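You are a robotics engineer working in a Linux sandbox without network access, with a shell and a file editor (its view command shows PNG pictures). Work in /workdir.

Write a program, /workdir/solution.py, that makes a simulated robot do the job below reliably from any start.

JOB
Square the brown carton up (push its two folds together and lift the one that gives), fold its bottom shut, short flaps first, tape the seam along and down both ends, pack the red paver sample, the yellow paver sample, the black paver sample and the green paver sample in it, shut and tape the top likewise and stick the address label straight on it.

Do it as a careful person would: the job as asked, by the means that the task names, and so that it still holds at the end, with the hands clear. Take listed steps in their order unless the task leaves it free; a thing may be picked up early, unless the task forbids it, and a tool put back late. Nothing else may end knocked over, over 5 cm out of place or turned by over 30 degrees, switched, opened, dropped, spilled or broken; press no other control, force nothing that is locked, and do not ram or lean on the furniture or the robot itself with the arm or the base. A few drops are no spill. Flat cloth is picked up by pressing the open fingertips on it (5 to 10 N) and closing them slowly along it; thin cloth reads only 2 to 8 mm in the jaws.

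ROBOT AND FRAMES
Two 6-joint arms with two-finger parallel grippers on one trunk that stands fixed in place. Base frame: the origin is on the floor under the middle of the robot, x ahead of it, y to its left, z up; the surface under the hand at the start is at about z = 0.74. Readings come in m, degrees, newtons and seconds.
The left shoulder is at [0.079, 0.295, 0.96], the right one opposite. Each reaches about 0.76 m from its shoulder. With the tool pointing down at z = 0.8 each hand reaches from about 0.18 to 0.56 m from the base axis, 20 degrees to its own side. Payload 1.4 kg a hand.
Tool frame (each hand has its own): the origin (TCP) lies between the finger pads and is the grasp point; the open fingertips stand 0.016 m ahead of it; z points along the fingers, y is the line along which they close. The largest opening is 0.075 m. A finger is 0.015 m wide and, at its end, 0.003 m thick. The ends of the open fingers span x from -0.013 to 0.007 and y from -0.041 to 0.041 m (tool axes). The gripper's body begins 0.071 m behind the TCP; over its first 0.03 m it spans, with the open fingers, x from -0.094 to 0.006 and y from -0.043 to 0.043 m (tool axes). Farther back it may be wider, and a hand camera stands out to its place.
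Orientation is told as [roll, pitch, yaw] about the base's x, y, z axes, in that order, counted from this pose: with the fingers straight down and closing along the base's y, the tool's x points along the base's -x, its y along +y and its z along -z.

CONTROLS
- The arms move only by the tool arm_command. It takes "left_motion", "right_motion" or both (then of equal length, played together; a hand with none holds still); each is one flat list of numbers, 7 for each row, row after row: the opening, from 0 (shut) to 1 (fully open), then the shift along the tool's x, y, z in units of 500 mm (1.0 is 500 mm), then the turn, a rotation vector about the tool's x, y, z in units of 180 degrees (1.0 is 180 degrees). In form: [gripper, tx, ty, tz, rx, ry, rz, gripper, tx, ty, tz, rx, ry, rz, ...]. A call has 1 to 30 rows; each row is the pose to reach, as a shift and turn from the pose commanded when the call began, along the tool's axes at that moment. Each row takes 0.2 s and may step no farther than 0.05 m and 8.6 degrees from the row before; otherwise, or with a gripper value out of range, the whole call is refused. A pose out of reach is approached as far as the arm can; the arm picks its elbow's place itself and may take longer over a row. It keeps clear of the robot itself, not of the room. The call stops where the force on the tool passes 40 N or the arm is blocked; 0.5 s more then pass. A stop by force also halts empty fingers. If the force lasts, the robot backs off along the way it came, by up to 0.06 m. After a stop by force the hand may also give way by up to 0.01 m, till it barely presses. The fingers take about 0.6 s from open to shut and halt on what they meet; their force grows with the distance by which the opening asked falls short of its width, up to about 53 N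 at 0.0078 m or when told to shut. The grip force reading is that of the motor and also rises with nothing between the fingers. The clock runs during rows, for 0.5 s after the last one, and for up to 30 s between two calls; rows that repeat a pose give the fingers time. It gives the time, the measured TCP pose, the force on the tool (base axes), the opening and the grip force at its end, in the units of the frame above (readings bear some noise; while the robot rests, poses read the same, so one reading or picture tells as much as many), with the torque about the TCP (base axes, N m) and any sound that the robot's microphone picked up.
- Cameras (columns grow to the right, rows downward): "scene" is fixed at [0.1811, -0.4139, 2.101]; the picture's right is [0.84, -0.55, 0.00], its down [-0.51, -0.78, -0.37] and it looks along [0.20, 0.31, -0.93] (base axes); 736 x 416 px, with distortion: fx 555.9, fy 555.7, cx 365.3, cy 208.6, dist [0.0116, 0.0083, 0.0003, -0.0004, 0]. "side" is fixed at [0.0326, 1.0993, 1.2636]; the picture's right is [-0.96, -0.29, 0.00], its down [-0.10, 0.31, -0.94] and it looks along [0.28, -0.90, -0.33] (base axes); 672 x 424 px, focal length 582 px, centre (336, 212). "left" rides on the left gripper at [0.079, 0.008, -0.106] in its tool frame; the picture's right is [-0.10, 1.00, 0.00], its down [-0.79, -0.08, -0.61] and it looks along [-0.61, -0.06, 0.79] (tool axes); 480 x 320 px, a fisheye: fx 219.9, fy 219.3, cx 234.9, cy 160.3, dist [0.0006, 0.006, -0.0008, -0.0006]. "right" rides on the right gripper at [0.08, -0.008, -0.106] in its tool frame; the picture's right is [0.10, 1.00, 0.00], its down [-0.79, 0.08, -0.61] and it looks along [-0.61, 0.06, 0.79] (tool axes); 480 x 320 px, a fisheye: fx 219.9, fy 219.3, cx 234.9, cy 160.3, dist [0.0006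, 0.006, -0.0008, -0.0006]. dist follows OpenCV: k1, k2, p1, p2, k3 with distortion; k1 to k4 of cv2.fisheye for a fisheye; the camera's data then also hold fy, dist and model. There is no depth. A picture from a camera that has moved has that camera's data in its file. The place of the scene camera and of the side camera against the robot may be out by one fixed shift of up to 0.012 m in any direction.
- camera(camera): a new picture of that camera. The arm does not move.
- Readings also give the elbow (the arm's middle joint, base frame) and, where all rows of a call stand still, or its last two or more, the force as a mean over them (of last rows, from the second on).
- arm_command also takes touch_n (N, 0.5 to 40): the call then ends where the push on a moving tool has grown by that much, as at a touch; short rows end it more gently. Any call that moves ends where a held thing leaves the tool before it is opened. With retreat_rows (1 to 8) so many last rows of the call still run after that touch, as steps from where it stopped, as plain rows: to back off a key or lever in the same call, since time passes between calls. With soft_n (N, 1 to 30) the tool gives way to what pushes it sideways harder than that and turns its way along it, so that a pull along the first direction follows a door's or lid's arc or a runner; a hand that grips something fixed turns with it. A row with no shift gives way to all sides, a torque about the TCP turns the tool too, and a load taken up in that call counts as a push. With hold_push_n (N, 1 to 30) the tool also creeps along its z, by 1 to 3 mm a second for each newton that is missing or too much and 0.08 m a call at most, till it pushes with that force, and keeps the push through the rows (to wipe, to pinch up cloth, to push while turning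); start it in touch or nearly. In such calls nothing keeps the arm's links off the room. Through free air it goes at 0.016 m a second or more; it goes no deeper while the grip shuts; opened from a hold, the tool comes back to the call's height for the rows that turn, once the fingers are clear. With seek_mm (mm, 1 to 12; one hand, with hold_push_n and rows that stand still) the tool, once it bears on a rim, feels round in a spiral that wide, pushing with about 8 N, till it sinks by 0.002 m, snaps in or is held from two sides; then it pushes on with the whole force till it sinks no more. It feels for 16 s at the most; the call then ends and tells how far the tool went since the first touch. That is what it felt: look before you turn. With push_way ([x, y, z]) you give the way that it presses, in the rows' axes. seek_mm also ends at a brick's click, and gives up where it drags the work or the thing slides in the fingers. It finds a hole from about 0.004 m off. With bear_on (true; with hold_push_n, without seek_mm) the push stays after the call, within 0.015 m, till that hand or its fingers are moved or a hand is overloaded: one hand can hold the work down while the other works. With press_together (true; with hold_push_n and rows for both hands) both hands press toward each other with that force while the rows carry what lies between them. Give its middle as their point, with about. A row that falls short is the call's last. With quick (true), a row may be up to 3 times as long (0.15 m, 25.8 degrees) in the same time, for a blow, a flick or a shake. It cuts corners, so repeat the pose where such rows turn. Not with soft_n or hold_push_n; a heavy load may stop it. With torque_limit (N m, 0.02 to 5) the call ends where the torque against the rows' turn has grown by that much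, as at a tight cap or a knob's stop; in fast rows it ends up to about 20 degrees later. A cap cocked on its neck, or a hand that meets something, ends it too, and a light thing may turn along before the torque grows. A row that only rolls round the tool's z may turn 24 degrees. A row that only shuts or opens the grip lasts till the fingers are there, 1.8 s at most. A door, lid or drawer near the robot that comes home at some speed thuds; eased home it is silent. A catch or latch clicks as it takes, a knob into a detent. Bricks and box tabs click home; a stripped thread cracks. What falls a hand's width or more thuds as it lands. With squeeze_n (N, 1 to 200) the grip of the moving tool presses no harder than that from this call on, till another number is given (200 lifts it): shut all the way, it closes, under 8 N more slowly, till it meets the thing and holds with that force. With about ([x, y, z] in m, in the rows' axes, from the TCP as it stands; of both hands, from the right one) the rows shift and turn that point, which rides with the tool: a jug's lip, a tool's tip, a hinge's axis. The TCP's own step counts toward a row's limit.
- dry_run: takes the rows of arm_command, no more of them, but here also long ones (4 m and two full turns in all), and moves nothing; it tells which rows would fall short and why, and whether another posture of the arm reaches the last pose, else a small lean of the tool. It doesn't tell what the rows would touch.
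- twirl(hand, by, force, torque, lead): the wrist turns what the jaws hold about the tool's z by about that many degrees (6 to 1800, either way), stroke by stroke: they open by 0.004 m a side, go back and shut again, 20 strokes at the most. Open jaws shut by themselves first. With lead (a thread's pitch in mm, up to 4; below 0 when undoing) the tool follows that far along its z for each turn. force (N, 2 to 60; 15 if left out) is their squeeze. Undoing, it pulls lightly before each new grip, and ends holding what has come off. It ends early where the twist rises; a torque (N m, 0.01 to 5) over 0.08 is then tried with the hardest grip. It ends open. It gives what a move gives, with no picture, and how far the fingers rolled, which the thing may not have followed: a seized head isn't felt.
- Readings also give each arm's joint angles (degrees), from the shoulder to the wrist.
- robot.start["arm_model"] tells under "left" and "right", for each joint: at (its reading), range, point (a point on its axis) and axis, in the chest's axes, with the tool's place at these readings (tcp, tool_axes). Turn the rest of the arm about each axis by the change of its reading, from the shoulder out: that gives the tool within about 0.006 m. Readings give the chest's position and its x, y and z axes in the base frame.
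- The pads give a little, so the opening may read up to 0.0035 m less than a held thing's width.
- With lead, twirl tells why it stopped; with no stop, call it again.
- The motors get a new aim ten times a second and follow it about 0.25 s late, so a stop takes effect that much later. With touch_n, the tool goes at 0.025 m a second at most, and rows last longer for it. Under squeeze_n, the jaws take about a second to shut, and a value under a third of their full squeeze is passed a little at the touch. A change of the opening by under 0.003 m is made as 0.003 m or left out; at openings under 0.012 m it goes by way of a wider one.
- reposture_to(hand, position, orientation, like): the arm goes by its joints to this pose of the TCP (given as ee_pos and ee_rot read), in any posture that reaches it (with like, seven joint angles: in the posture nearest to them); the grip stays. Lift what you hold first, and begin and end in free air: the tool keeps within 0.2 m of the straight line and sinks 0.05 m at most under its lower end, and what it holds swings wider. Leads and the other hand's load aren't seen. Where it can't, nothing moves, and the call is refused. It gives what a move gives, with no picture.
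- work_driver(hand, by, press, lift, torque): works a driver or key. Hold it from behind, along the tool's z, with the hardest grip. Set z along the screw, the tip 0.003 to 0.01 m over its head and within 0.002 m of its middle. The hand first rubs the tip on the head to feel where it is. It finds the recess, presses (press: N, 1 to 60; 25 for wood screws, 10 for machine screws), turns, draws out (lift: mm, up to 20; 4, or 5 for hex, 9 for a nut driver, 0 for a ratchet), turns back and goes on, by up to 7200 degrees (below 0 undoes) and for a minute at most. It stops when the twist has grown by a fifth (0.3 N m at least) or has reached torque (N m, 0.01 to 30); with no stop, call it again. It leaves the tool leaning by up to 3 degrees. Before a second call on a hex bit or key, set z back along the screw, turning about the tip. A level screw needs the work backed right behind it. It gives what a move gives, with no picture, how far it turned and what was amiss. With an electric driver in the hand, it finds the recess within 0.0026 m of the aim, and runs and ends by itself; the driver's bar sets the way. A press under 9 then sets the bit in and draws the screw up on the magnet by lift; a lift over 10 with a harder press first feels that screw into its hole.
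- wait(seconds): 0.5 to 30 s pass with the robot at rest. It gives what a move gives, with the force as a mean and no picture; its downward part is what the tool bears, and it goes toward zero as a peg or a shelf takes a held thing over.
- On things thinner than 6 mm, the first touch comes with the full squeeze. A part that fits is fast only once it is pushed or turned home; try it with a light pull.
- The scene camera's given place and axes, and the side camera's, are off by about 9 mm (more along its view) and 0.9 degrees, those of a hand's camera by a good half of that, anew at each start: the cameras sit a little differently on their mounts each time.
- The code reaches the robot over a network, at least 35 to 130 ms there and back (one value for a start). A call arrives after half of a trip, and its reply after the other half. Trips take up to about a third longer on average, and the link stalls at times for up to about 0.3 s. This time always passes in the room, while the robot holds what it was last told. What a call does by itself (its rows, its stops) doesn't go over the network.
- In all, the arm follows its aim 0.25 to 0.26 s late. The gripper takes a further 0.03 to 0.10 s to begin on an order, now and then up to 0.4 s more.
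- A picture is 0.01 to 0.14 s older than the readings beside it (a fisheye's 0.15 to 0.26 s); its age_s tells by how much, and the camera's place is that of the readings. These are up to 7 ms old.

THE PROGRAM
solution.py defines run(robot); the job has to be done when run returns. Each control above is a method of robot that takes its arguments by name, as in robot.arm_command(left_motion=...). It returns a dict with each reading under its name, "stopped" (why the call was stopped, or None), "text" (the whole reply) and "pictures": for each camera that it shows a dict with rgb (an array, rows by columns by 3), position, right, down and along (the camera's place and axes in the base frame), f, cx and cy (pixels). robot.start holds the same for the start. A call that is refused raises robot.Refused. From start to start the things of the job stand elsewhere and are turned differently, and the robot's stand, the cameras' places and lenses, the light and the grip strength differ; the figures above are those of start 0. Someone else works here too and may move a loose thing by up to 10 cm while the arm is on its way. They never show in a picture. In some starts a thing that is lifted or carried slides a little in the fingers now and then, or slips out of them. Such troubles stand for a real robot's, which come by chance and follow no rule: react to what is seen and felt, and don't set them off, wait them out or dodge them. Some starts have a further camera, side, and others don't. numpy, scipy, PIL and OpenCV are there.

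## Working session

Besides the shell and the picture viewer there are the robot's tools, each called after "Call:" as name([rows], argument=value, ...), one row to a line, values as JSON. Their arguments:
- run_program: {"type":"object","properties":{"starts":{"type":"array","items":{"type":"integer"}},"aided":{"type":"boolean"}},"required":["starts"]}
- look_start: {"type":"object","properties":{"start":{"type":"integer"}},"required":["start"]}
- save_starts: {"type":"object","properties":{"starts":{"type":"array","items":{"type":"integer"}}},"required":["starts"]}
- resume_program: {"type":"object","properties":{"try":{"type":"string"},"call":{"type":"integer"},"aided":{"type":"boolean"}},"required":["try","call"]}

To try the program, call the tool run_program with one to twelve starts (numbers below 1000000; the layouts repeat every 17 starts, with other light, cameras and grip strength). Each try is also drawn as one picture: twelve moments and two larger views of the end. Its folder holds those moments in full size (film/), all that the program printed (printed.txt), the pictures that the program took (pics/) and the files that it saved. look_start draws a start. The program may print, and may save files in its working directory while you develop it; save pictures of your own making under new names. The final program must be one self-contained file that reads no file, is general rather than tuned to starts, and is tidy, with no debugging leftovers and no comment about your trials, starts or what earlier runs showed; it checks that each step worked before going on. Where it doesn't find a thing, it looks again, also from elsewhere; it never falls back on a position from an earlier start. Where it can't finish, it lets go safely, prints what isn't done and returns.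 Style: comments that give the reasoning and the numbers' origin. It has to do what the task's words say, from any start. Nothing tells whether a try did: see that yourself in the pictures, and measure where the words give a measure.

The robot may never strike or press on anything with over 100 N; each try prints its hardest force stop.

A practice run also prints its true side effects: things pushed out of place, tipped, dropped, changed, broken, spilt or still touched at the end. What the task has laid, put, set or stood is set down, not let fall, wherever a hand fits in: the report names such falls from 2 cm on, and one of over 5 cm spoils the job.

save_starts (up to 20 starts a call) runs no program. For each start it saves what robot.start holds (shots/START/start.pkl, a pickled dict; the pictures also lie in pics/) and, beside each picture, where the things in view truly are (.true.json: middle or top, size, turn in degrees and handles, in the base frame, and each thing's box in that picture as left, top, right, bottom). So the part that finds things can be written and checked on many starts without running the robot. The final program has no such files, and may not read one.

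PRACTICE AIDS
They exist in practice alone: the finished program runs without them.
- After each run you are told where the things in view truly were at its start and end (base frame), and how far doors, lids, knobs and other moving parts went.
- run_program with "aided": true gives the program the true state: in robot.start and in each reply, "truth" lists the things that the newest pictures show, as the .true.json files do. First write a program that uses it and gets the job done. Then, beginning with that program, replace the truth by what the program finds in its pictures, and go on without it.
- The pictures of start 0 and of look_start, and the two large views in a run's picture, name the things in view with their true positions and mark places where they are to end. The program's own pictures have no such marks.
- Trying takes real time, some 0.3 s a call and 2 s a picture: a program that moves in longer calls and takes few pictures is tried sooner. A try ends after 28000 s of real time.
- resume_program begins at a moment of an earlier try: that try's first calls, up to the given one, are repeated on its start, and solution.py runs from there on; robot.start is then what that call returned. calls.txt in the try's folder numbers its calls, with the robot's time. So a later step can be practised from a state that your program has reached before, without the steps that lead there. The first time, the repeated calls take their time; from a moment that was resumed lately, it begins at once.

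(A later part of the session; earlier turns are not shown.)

```bash
cd /workdir; ls; wc -l dev/*.py; ls runs | tail -20
```

```text
dev
pics
runs
shots
solution.py
start0
v
    11 dev/an_base.py
    17 dev/an_body.py
    23 dev/an_c.py
    13 dev/an_cal2.py
    30 dev/an_col.py
    12 dev/an_f.py
    10 dev/an_flap.py
    36 dev/an_g.py
    21 dev/an_guard.py
    20 dev/an_gun.py
    47 dev/an_j.py
    43 dev/an_k.py
    16 dev/an_kp.py
    32 dev/an_lay.py
    12 dev/an_lay2.py
    30 dev/an_m.py
     7 dev/an_m2.py
    11 dev/an_o.py
    10 dev/an_ortho.py
    23 dev/an_p.py
    15 dev/an_r.py
    13 dev/an_tab.py
    16 dev/an_tape.py
    10 dev/an_tape2.py
    22 dev/an_turn.py
    17 dev/an_turn2.py
    20 dev/an_turn3.py
    25 dev/an_x.py
    32 dev/calib.py
     3 dev/calposes.py
    81 dev/cam.py
   366 dev/core.py
    23 dev/d_brace.py
    11 dev/d_fork.py
    15 dev/d_gun.py
    15 dev/d_gun2.py
    19 dev/d_gun3.py
    16 dev/d_room.py
    17 dev/d_scan.py
    19 dev/d_slide.py
    33 dev/d_steady.py
    88 dev/dbg.py
    44 dev/design.py
    84 dev/dry.py
     2 dev/e1.py
     8 dev/ed.py
    47 dev/fake.py
    28 dev/flaps.py
    84 dev/harness.py
   899 dev/job.py
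   680 dev/job_v0.py
   740 dev/job_v1.py
   153 dev/kin.py
    21 dev/lay_draw.py
    86 dev/lib0.py
    20 dev/mont.py
    87 dev/plan.py
    43 dev/rec.py
   111 dev/reg.py
    41 dev/replay.py
    28 dev/s2.py
    18 dev/s3.py
     9 dev/s4.py
    24 dev/s5.py
    28 dev/s6.py
     8 dev/s7.py
     9 dev/s8.py
    33 dev/search.py
   186 dev/see.py
   181 dev/see_v1.py
    47 dev/shape.py
    19 dev/show.py
    29 dev/t_see.py
    48 dev/t_top.py
    32 dev/x_stand.py
    29 dev/xh.py
  5206 total
073_start57
073_start58
073_start60
073_start62
073_start64
073_start66
073_start67
074_start60
075_start51
075_start52
075_start53
075_start54
075_start56
075_start57
075_start58
075_start60
075_start62
075_start64
075_start66
075_start67
```

```bash
cd /workdir; sed -n 1,470p dev/job.py
```

```text
from see import *

PAVERS = ('red', 'yellow', 'black', 'green')
# Colour, shape and the turns at which to search for each loose thing.
THINGS = {'label': ('white', LABEL, range(-64, 65, 8)), 'carton': ('card', FLAT, range(-150, 30, 5)), 'gun': ('red', GUN, range(-60, 100, 6)),
          **{name: (name, PAVER, range(0, 180, 12)) for name in PAVERS}}
LOOKOUTS = [vec(j, 0, 100, 76, 90, 0) for j in (-40, 0, 30)]
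BOTTOM, TOP = 0.171, 0.098
ALL_UP = dict.fromkeys(SIDES, 0)
TIP_END = brick((-0.0105, 0.0045), (-0.003, 0.003), (0.016,)) - TIP

ROLLER = Pose((0, 0, 0.029))
GRIPS_A = [ROLLER @ Pose((-0.21, 0.033, -0.004), aim(0, dip)) for dip in (85, 75, 65, 55)]
GRIP_B = ROLLER @ Pose((-0.178, 0.033, -0.004), rot(Y, -20) @ rot(Z, 180) @ DOWN)
GUN_UP = np.column_stack([-Z, X, -Y])


def block(T, x, y, z):
    low, high = np.transpose([x, y, z])
    return T @ Pose((low + high) / 2), (high - low) / 2


def outline(x, y):
    """A rectangle on the table as small balls."""
    return np.array([(a, b, 0.004, 0.0) for a in np.linspace(*x, 13) for b in np.linspace(*y, 9)])


def gap_to(balls, blocks):
    return min(from_block(balls, T, half).min() for T, half in blocks)


def best(options, score):
    scores = [score(o) for o in options]
    return options[int(np.argmax(scores))], max(scores)


def heading(arm, point):
    d = point - arm.kin.base
    return np.degrees(np.arctan2(d[1], d[0]))


def slid(P, spot, shift):
    """Where a paver ends that is dragged by a spot of it; its friction acts at a mean radius of 0.0235 m."""
    for _ in range(5):
        r = P.R @ spot
        P = P.turned(Z, np.degrees(np.cross(r, shift / 5)[2] / (0.0235 ** 2 + r @ r)), P @ spot).shifted(shift / 5)
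    return P


def fold_poses(F):
    """Hands at the two folds of the flat carton F, as functions of the way out from the fold, the height and the pushes inward and down."""
    def left(out, up=0.001, f=0, down=0):
        return pushing(F @ tip_at((-0.114 - out, 0, up), aim(0, 52, -90)), F.R @ vec(f, 0, -down), TIP)

    def right(out, up=0.003, f=0, down=0):
        return pushing(F @ tip_at((0.265 + out, 0, up), aim(90, 68)), F.R @ vec(-f, 0, -down), TIP)
    return left, right


def vee(F, corner, f=0, out=0.0, up=0.0):
    """Open jaws astride the carton's upper right edge, the tube being opened to that corner angle."""
    R, a = rot(Y, 18) @ aim(90, 68), np.radians(corner)
    edge = vec(0.113 + 0.15 * np.cos(a) + out, 0, 0.008 + 0.15 * np.sin(a) + up)
    finger = min((R @ vec(-0.003, y, 0.015) for y in (-0.031, 0.031)), key=lambda p: p[0])
    return pushing(F @ Pose(edge - 0.06 * X - finger, R), F.R @ vec(-1.5 * (f > 0), 0, -f), TIP)


def tipping(start, end, tilt, pitch, bend=None, lift=0.0):
    """Hand on the upper bottom flap while the tube goes over from lying at start to standing at end."""
    a = np.radians(tilt)
    middle = start.toward(end, tilt / 90).shifted(0, 0, 0.077 * np.cos(a) + 0.123 * np.sin(a) + lift)
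    flap = rot(X, -(pitch - tilt if bend is None else bend)) @ vec(0, -0.055, 0)
    return middle @ Pose(rot(X, -tilt) @ (vec(-0.035, -0.048, 0.075) + flap), rot(X, -pitch) @ rot(Z, -50) @ aim(90, 0, 90))


TIPPING = ((15, 42, 0), (30, 55, 0.005), (45, 66, 0.01), (60, 77, 0.01), (75, 88, 0.015), (90, 97, 0.025), (90, 90, 0.006))


def on_edge(arm, F, spot, style, out=0.0):
    """Shut fingertips on the table at an edge of the flat carton; spot is (point, inward), style is aim() counted from the arm's heading."""
    p, n = F @ spot[0], F.R @ spot[1]
    R = aim(heading(arm, p) + style[0], *style[1:])
    end = TIP_END @ R.T
    return tip_at(p - n * ((end @ n).max() + out) - Z * end[:, 2].min(), R)


def course(way, i, point):
    """The direction in which a point moves at the i-th of a list of poses."""
    i = max(i, 1)
    return unit(way[i] @ point - way[i - 1] @ point + 1e-6)


def above(T, share=1.0):
    """Up from a grip, and a little back along the fingers."""
    return T.along(0, 0, -0.045 * share).shifted(0, 0, 0.025 * share)


def in_box(B, side, y, z, tilt, dip):
    return B @ Pose((0.058, side * y, z), rot(X, side * tilt) @ aim(0, dip))


class Job:
    def __init__(self, robot):
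        self.rig = Rig(robot)
        self.at, self.green, self.held, self.holding_down = {}, {}, {}, None
        self.box, self.H, self.bulk, self.gun_home = None, BOTTOM, None, None

    # ---- Seeing ----

    def balls(self):
        return np.concatenate([np.c_[C[0], r] for C, r in (body_balls(a, a.q + a.bend(a.q) - a.offset) for a in self.rig.arms)])

    def look(self, *arms):
        return [prepare(self.rig.look(c), self.green[c], self.balls()) for c in ('scene', *(a.side for a in arms))]

    def views(self, arms, name):
        """Pictures from where the hands are, and then, for as long as more are wanted, from elsewhere."""
        yield self.look(*arms)
        for q in LOOKOUTS:
            for arm in self.rig.arms[name == 'gun':]:
                if arm not in self.held and arm is not self.holding_down:
                    self.travel(arm, arm.pose_of(q))
                    yield self.look(arm)
                    self.park(arm)

    def spot_in(self, pictures, name):
        kind, parts, turns = THINGS[name]
        skip = self.blocks_of('label')[:1] if name == 'black' else ()     # the feeder is as dark as that paver
        before = self.at.get(name)

        def allowed(xy):
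            on_top = (xy[..., 0] > self.edge - 0.03) & (xy[..., 0] < self.wall + 0.05) & (xy[..., 1] < 0.4)
            return on_top & (np.linalg.norm(xy - before.p[:2], axis=-1) < 0.2) if before else on_top
        guesses = [search(pictures, kind, parts, turns, allowed, skip)]
        if before:
            near = before.gap(guesses[0])[0] < 0.012 and abs(wrap(yaw_of(before) - yaw_of(guesses[0]), 180)) < 15
            guesses = [before] + guesses * (not near)
        middle = guesses[0] @ parts[0].mean(0)
        facing = sorted(pictures, key=lambda p: p.fisheye * np.linalg.norm(p.pose.inv() @ middle - 0.2 * Z))[:3]
        found = max((fit(facing, kind, lambda: parts, guess) for guess in guesses), key=lambda f: f.area)
        if found.share > 0.7:
            self.at[name] = found.pose
        return found.share > 0.7

    def find(self, name, *arms):
        """Look where a loose thing lies now; true if that is about where it was thought to be."""
        before = self.at.get(name)
        for i, pictures in enumerate(self.views(arms, name)):
            if self.spot_in(pictures, name):
                return i == 0 and before is not None and (np.array(before.gap(self.at[name])) < (0.02, 12)).all()
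        raise Failed('cannot find the %s' % name)

    def see_box(self, flaps, *arms, corner=None):
        """Bring the standing box's pose up to date; flaps tells the angles of those that are not shut."""
        extra = [(flaps.get('far', 0), 4), (corner or 90, 8 if corner else 0.1)]

        def shape(far, angle):
            return standing(self.H, {**flaps, 'far': far} if flaps else {}, angle)
        T, (_, angle), share, _ = fit(self.look(*arms), 'card', shape, self.box, extra)
        if share < 0.85:
            raise Failed('the carton is not standing where it should')
        moved, self.box = self.box.gap(T)[0], T
        return angle if corner else moved

    # ---- Moving about ----

    def blocks_of(self, name):
        T = self.at[name]
        if name == 'label':     # the feeder, and the label that stands out of it
            return [block(T, (-0.036, 0.088), (-0.061, 0.061), (0, 0.075)), block(T, (-0.057, 0), (-0.038, 0.038), (0.07, 0.077))]
        if name == 'gun':
            return [block(T, (-0.16, -0.05), (0.005, 0.115), (0, 0.058)), block(T, (-0.295, 0.012), (-0.012, 0.046), (0, 0.05))]
        points = THINGS[name][1][0]
        return [block(T, *np.transpose([points.min(0), points.max(0)]))]

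    def blocks(self, *skip):
        out = [block(Pose(), (self.wall, self.wall + 0.3), (-0.9, 0.6), (0, TABLE + 0.2))]
        out += [b for name in self.at if name not in skip for b in self.blocks_of(name)]
        return out + ([block(self.box, *self.bulk)] if self.box and 'box' not in skip else [])

    def travel(self, arm, T, *then, v=0.1, skip=()):
        arm.bias = np.zeros(6)
        if travel(self.rig, arm, T, self.blocks(*skip), *then, v=v):
            raise Failed('the %s hand ran into something' % arm.side)

    def park(self, arm):
        if arm.goal.gap(arm.pose_of(PARK))[0] > 0.02:
            self.travel(arm, arm.pose_of(PARK))

    def box_size(self, height):
        self.bulk = ((-LONG - 0.003, LONG + 0.003), (-WIDE - 0.003, WIDE + 0.003), (0, height))

    # ---- Taking stock ----

    def survey(self):
        rig = self.rig
        rig.park()
        for a in rig.arms:
            rig.resync(a)
        taken = [(rig.look('scene'), 'scene', self.balls())]
        for i in range(9):
            rig.move({a: a.swing(a.pose_of(vec(*SURVEY[a.side][i]))) for a in rig.arms})
            taken += [(rig.look(a.side), a.side, self.balls()) for a in rig.arms]
        rig.park()
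        shots = {c: [p for p, camera, _ in taken if camera == c] for c in ('scene', 'left', 'right')}
        if calibrate(rig, shots['scene'][0], {a: shots[a.side] for a in rig.arms}) < 3:
            raise Failed('the hand cameras cannot be matched with the scene camera')
        self.green = {c: table_green(pictures) for c, pictures in shots.items()}
        pictures = [prepare(p, self.green[camera], balls) for p, camera, balls in taken]
        self.edge, self.wall = table_limits(pictures[0])
        for name in THINGS:
            if not self.spot_in([pictures[0]] + (shots['right'] if name == 'gun' else []), name):
                self.find(name)

    def choose_places(self):
        """Where the box is to stand, and where the flat carton is to lie to be opened."""
        L, R = self.rig.arms
        fixed = self.blocks('carton', 'gun', *PAVERS)
        body = outline((-LONG, LONG), (-WIDE, WIDE)) + (0, 0, 0.07, 0)

        def standing_room(B):
            packing = [in_box(B, s, 0.036, 0.04, 16, 52) for s in (-1, 1)] + [in_box(B, 1, 0, 0.225, 0, 46)]
            return (min(gap_to(placed(B, body), fixed) / 0.06, (B.p[0] - self.edge - 0.085) / 0.025, ease(L, packing, [], 12))
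                    - 3 * np.linalg.norm(B.p[:2] - (0.405, -0.115)))
        self.spot = best([on_table(x, y, -52) for x in np.arange(0.365, 0.44, 0.01) for y in np.arange(-0.2, -0.04, 0.01)], standing_room)[0]
        spots = [on_table(x, y, yaw) for x in np.arange(0.33, 0.48, 0.02) for y in np.arange(-0.21, -0.06, 0.02) for yaw in (-90, -80, -70, -60)]
        self.flat_spot = best(spots, lambda F: self.opening_room(F, fixed) - 1.5 * F.gap(self.at['carton'])[0] - abs(yaw_of(F) + 78) / 150)[0]

    def opening_room(self, F, blocks):
        """How easily (1 at best) the flat carton is opened and stood up where it lies at F."""
        L, R = self.rig.arms
        leaning = outline((-0.19, 0.26), (-0.124, 0.124)) + (0, 0, 0.07, 0)      # bent over, the tube leans 0.08 m beyond its left fold
        room = min(gap_to(placed(F, leaning), blocks) / 0.02, ((F @ (0.26 * X))[0] - self.edge) / 0.08, ((F @ (-0.11 * X))[0] - self.edge) / 0.05)
        if room < 0.2:
            return room - 9
        left, right = fold_poses(F)
        lifting = [tipping(F, self.spot, *pose) for pose in ((0, 30, 0), (0, 30), (45, 66))]
        return min(room, ease(L, [left(0.025), left(0)] + lifting, blocks), ease(R, [right(0), vee(F, 40), vee(F, 148)], blocks))

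    def carton_way(self):
        """Poses of the flat carton from where it lies to its spot: sliding first, turning first or both at once, whichever has more room."""
        middle = Pose((0.075, 0, 0))
        a, b = self.at['carton'] @ middle, self.flat_spot @ middle
        fixed, sheet = self.blocks('carton', 'gun', *PAVERS), outline((-0.11, 0.26), (-0.124, 0.124))
        vias = [a.toward(b, 0.5), Pose(b.p, a.R), Pose(a.p, b.R), Pose(b.p - 0.03 * X, a.R)]
        ways = [[T @ middle.inv() for T in [a] + through(a, (via, b), 0.1, 30)] for via in vias]
        return best(ways, lambda way: sum(min(gap_to(placed(F, sheet), fixed) - 0.015, 0) for F in way[1:]) - 1e-4 * len(way))[0]

    # ---- Picking and placing ----

    def take(self, arm, name, choose):
        """Pick a thing up; choose() gives the grip in the thing's frame and the opening. Returns the grip."""
        rig = self.rig
        widths, mass, middle, balls = (((0.022,), 0.4, vec(-0.12, 0.045, 0.029), placed(ROLLER, GUN_BALLS)) if name == 'gun' else
                                       ((0.045, 0.035), 0.27, 0.0175 * Z, np.array([(x, 0, 0.0175, 0.03) for x in (-0.02, 0.02)])))
        for _ in range(5):
            grip, arm.opening, easy = choose()
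            if easy < 0.1:
                raise Upset('the %s hand has no room to take the %s' % (arm.side, name))
            self.travel(arm, above(self.at[name] @ grip))
            if not self.find(name, arm):
                continue
            T = self.at[name] @ grip
            rig.go(arm, above(T, 0.75), v=0.1)
            rig.trim(arm)
            if arm.at.p[2] - arm.goal.p[2] < 0.012:
                rig.go(arm, T, v=0.08)
            if arm.at.p[2] - T.p[2] < 0.012:
                rig.trim(arm)
                rig.grip(arm, 0, rows=4)
                if min(abs(arm.width - w) for w in widths) < 0.004:
                    arm.load, arm.carried, arm.bias = (mass, grip.inv() @ middle), placed(grip.inv(), balls), np.zeros(6)
                    self.held[arm] = name, grip
                    self.came_from = self.at.pop(name)
                    rig.go(arm, T.shifted(0, 0, 0.012), above(T), v=0.1)
                    return grip
            rig.grip(arm, 1.0)
            rig.go(arm, above(T, 1.2), v=0.1)
            self.find(name, arm)
        raise Failed('cannot get hold of the %s' % name)

    def release(self, arm, opening):
        name, grip = self.held.pop(arm)
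        T = arm.goal @ grip.inv()
        self.at[name] = on_table(*T.p[:2], yaw_of(T))
        arm.load, arm.carried, arm.bias = (0.0, 0 * Z), np.zeros((0, 4)), np.zeros(6)
        self.rig.grip(arm, opening, rows=4)

    def put(self, arm, place):
        name, grip = self.held[arm]
        T = place @ grip
        self.travel(arm, above(T))
        self.rig.trim(arm)
        self.rig.go(arm, T.shifted(0, 0, 0.012), T.shifted(0, 0, -0.002), v=0.06)
        self.release(arm, 0.7 if name == 'gun' else 0.85)
        self.rig.go(arm, above(T, 1.1), v=0.12)
        self.find(name, arm)

    def carrying(self, action, *args):
        """Do something that carries a thing; where that slips out of the fingers, look for it and begin anew."""
        for _ in range(3):
            try:
                return action(*args)
            except Upset:
                for arm, (name, _) in list(self.held.items()):
                    self.release(arm, 0.85)
                    self.park(arm)
                    self.find(name)
        return action(*args)

    def paver_grip(self, arm, name, dips, P=None):
        """The easiest grip across a paver, its opening and how easy it is."""
        P, blocks, before = P or self.at[name], self.blocks(name), arm.opening

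        def easy(option):
            azimuth, dip, arm.opening = option
            T = P @ Pose((0, 0, 0.0255), aim(azimuth, dip))
            return ease(arm, [T, above(T)], blocks, 12, 0.008) - dip / 500 + arm.opening / 2 - 0.45
        (azimuth, dip, opening), score = best([(a, d, o) for a in (0, 180) for d in dips for o in (0.9, 0.76)], easy)
        arm.opening = before
        return Pose((0, 0, 0.0255), aim(azimuth, dip)), opening, score

    def nudge(self, name):
        """Push or pull a paver that no hand can grip, with shut fingertips, to where one can."""
        P, arms = self.at[name], self.rig.arms
        blocks, solid = self.blocks(name), self.blocks(name, 'carton')
        foot = outline((-0.0375, 0.0375), (-0.0225, 0.0225))
        spots = [(vec(s * 0.0375, 0, 0), -s * X) for s in (-1, 1)] + [(vec(x, s * 0.0225, 0), -s * Y) for s in (-1, 1) for x in (-0.027, 0, 0.027)]
        pushes = [(spot, P.R @ rot(Z, slant) @ inward) for spot, inward in spots for slant in (-25, 0, 25)]

        def worth(push):
            end = slid(P, push[0], 0.05 * push[1])
            grip = max(self.paver_grip(a, name, (46, 60, 80), end)[2] for a in arms)
            room = min(gap_to(placed(end, foot), solid), end.p[0] - self.edge - 0.04, 0.36 - end.p[1], 0.01)
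            return np.clip(grip, -1, 0.7) + 60 * room - 3 * min(np.linalg.norm(end.p - a.kin.base) for a in arms)

        def poses(arm, dip, roll, swing):
            touch = P @ spot + 0.028 * Z
            T = tip_at(touch - 0.02 * way, aim(heading(arm, touch) + swing, dip, roll))
            return [T.shifted(0, 0, 0.035), pushing(T, -6 * Z, TIP), pushing(T.shifted(0.062 * way), 4 * way - 6 * Z, TIP), T.shifted(0.055 * way + 0.04 * Z)]
        for arm in arms:
            arm.opening = 0
        styles = [(arm, dip, roll, swing) for arm in arms for dip in (28, 34, 40, 46, 55, 70) for roll in (90, -90) for swing in (0, -35, 35)]
        for spot, way in sorted(pushes, key=worth, reverse=True):
            (arm, *style), score = best(styles, lambda o: min(ease(o[0], poses(*o), blocks, 12, 0.008), 0.8) + o[1] / 200 - abs(o[3]) / 300)
            if score > 0.6:
                break
        else:
            raise Failed('no hand can reach the %s paver' % name)
        self.park(self.rig.other(arm))
        first, *rest = poses(arm, *style)
        self.travel(arm, first, *rest, v=0.05)
        self.at[name] = slid(P, spot, 0.05 * way)
        self.park(arm)
        self.find(name)
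        if 'carton' in self.at:
            self.find('carton')

    def move_paver(self, name, keep_out):
        """Put a paver where it is out of the way and easy for the left hand; the right one fetches what the left cannot."""
        L, R = self.rig.arms
        dips = (46, 52, 60, 70, 80, 90)
        for _ in range(4):
            arm = best([L, R], lambda a: self.paver_grip(a, name, dips)[2] + 0.3 * (a is L))[0]
            if self.paver_grip(arm, name, dips)[2] > 0.2:
                break
            self.nudge(name)
        self.park(self.rig.other(arm))
        scene = self.look()[0]
        other = scene.free * (1 - likeness(scene, 'table')) * (1 - likeness(scene, THINGS[name][0]))
        others = self.blocks(name)
        grip = self.take(arm, name, lambda: self.paver_grip(arm, name, dips))
        foot = outline((-0.0375, 0.0375), (-0.0225, 0.0225))

        def fits(P):
            balls = placed(P, foot)
            room = min(gap_to(balls, others) / 0.035, (balls[:, 0].min() - self.edge) / 0.015, 1)
            if room < 0.3:
                return room - 9
            bare = 1 - 4 * scene.sample(other, placed(P, foot * (1.5, 2, 0, 1))[None, :, :3]).mean() - max(P.p[1] - 0.36, 0) * 30
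            aside = min(between(balls, keep_out) / 0.02, 1) if len(keep_out) else 1
            reach = min(ease(arm, [P @ grip], others, 12, 0.008), max(ease(L, [P @ Pose(grip.p, aim(azimuth, 55))], others, 12, 0.008) for azimuth in (0, 180)))
            return min(room, bare, reach) + 0.5 * aside - np.linalg.norm(P.p[:2] - (0.4, 0.25))
        carried, opening, arm.carried, arm.opening = arm.carried, arm.opening, np.zeros((0, 4)), 0.85
        heading = yaw_of(Pose(R=grip.R @ DOWN))
        place = best([on_table(x, y, yaw - heading) for x in np.arange(0.24, 0.61, 0.02) for y in np.arange(0.0, 0.39, 0.02) for yaw in (-35, 0, 35)], fits)[0]
        arm.carried, arm.opening = carried, opening
        self.put(arm, place)
        if arm is R:
            self.park(R)

    def make_room(self):
        """Clear the pavers off the carton's way, and lay the gun aside, turned as the grip for taping needs it."""
        L, R = self.rig.arms
        self.choose_places()
        way = self.carton_way()
        # The sheet itself, the left hand's place at the fold, and the box with its drift.
        keep_out = np.concatenate([placed(F, np.r_[outline((-0.11, 0.26), (-0.124, 0.124)) + (0, 0, 0, 0.012), [(-0.15, 0, 0, 0.04)]]) for F in way]
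                                  + [placed(self.flat_spot, np.array([(-0.17, y, 0, 0.04) for y in (-0.07, 0, 0.07)])), placed(self.spot, outline((-LONG, LONG), (-WIDE, WIDE)) + (0, 0, 0, 0.04))])
        for _ in range(7):
            behind = [n for n in PAVERS if self.at[n].p[1] < 0.06]      # there the box would bar the left hand's way
            name, depth = best(PAVERS, lambda n: -gap_to(keep_out, self.blocks_of(n)) + 0.3 * (n in behind))
            if depth < 0:
                break
            self.carrying(self.move_paver, name, keep_out)
        self.park(L)
        # The right hand works at the right fold and beside the box.
        keep_out = np.concatenate([keep_out, placed(self.flat_spot, np.array([(0.3, 0, 0, 0.04)]))] + [placed(F, np.array([(0.27, 0, 0, 0.03)])) for F in way])
        wall, gun = self.blocks(*self.at), placed(ROLLER, GUN_BALLS)

        def handy(G):
            balls = placed(G, gun)
            room = min(between(balls, keep_out) / 0.03, gap_to(balls, wall) / 0.03, (balls[:, 0].min() - self.edge + 0.05) / 0.03, (balls[:, 1].min() + 0.74) / 0.03, 1)
            return room - 9 if room < 0 else min(room, ease(R, [G @ GRIP_B, above(G @ GRIP_B, 1.1)], wall, 12), self.gun_grip(G)[1]) - abs(G.p[1] + 0.45) / 10
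        self.gun_spot = best([on_table(x, y, yaw) @ Pose((0.178, -0.033, 0)) for x in np.arange(0.26, 0.48, 0.03) for y in np.arange(-0.68, -0.5, 0.025) for yaw in (25, 40, 55)], handy)[0]
        self.carrying(self.move_gun, self.gun_spot)

    def gun_grip(self, *places):
        """The steepest grip from behind that the right hand manages at all these places of the gun, and how easy it is."""
        return best(GRIPS_A, lambda g: ease(self.rig.right, [T for G in places for T in (G @ g, above(G @ g, 1.1))], [], 12) - g.R[2, 2] / 10)

    def move_gun(self, place):
        self.take(self.rig.right, 'gun', lambda: (self.gun_grip(self.at['gun'], place)[0], 0.7, 1))
        self.gun_home = self.gun_home or self.came_from
        self.put(self.rig.right, place)

    # ---- Squaring ----

    def edge_grips(self, way):
        """For each hand a spot on the flat carton's edge and a style of the hand; and how many poses of the way they can follow."""
        arms, blocks = self.rig.arms, self.blocks('carton')
        pairs = ([((vec(-0.11, y, 0), X), (vec(0.26, y, 0), -X)) for y in (0, -0.07, 0.07)]
                 + [((vec(x, s * 0.124, 0), -s * Y), (vec(x, -s * 0.124, 0), s * Y)) for x in (0.075, 0.0, 0.15) for s in (1, -1)])
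        styles = [(a, d, r) for d in (36, 43, 50, 60) for a in (0, -20, 20, -40, 40, -60, 60) for r in (-90, 90, -45, 45)]

        def stride(arm, spot, style):
            """How many poses of the way the hand can follow, plus how easily."""
            worst = 1
            for i, F in enumerate(way):
                T, inward = on_edge(arm, F, spot, style), F.R @ spot[1]
                now = min(worst, 1 + 4 * T.R[:, 0] @ inward, (T.p[0] - self.edge) / 0.02)      # the tip's back corner is too slick to hold
                body = placed(T, hand_balls(0))
                now = min(now, ((body[:, 2] - body[:, 3])[body[:, 3] >= 0.01].min() - TABLE - 0.008) / 0.012)
                if now > 0.5:
                    now = min(now, ease(arm, [T, T.shifted(-0.018 * inward), T.shifted(0.055 * Z - 0.018 * inward)], blocks, 14, 0.012))
                if now > 0.5:       # a finger that is stiff against the table digs in when it leads, and rides up when it trails
                    climb = arm.climb(T)
                    now = min(now, 1.3 - max(abs(climb @ inward), climb @ course(way, i, spot[0])) / climb[2], climb[2] / 0.004)
                if now <= 0.5:
                    return i + 0.9 * worst * (i > 0)
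                worst = now
            return len(way) + 0.9 * worst
        reach = -1
        for pair in pairs:
            option = [(spot, *best(styles, lambda s: stride(a, spot, s))) for a, spot in zip(arms, pair)]
            if min(o[2] for o in option) > reach + 0.1:
                plan, reach = option, min(o[2] for o in option)
            if reach > len(way) + 0.7:
                break
        return [o[:2] for o in plan], int(reach)

    def slide_carton(self):
        """Carry the flat carton to its spot between two fingertips, at the folds or, where those are out of reach, at the flaps' edges."""
        rig, arms = self.rig, self.rig.arms
        for a in arms:
            a.opening = 0
        for attempt in range(9):
            self.find('carton')
            way, room = self.carton_way(), self.opening_room(self.at['carton'], self.blocks('carton'))
            d, turn = self.at['carton'].gap(self.flat_spot)
```

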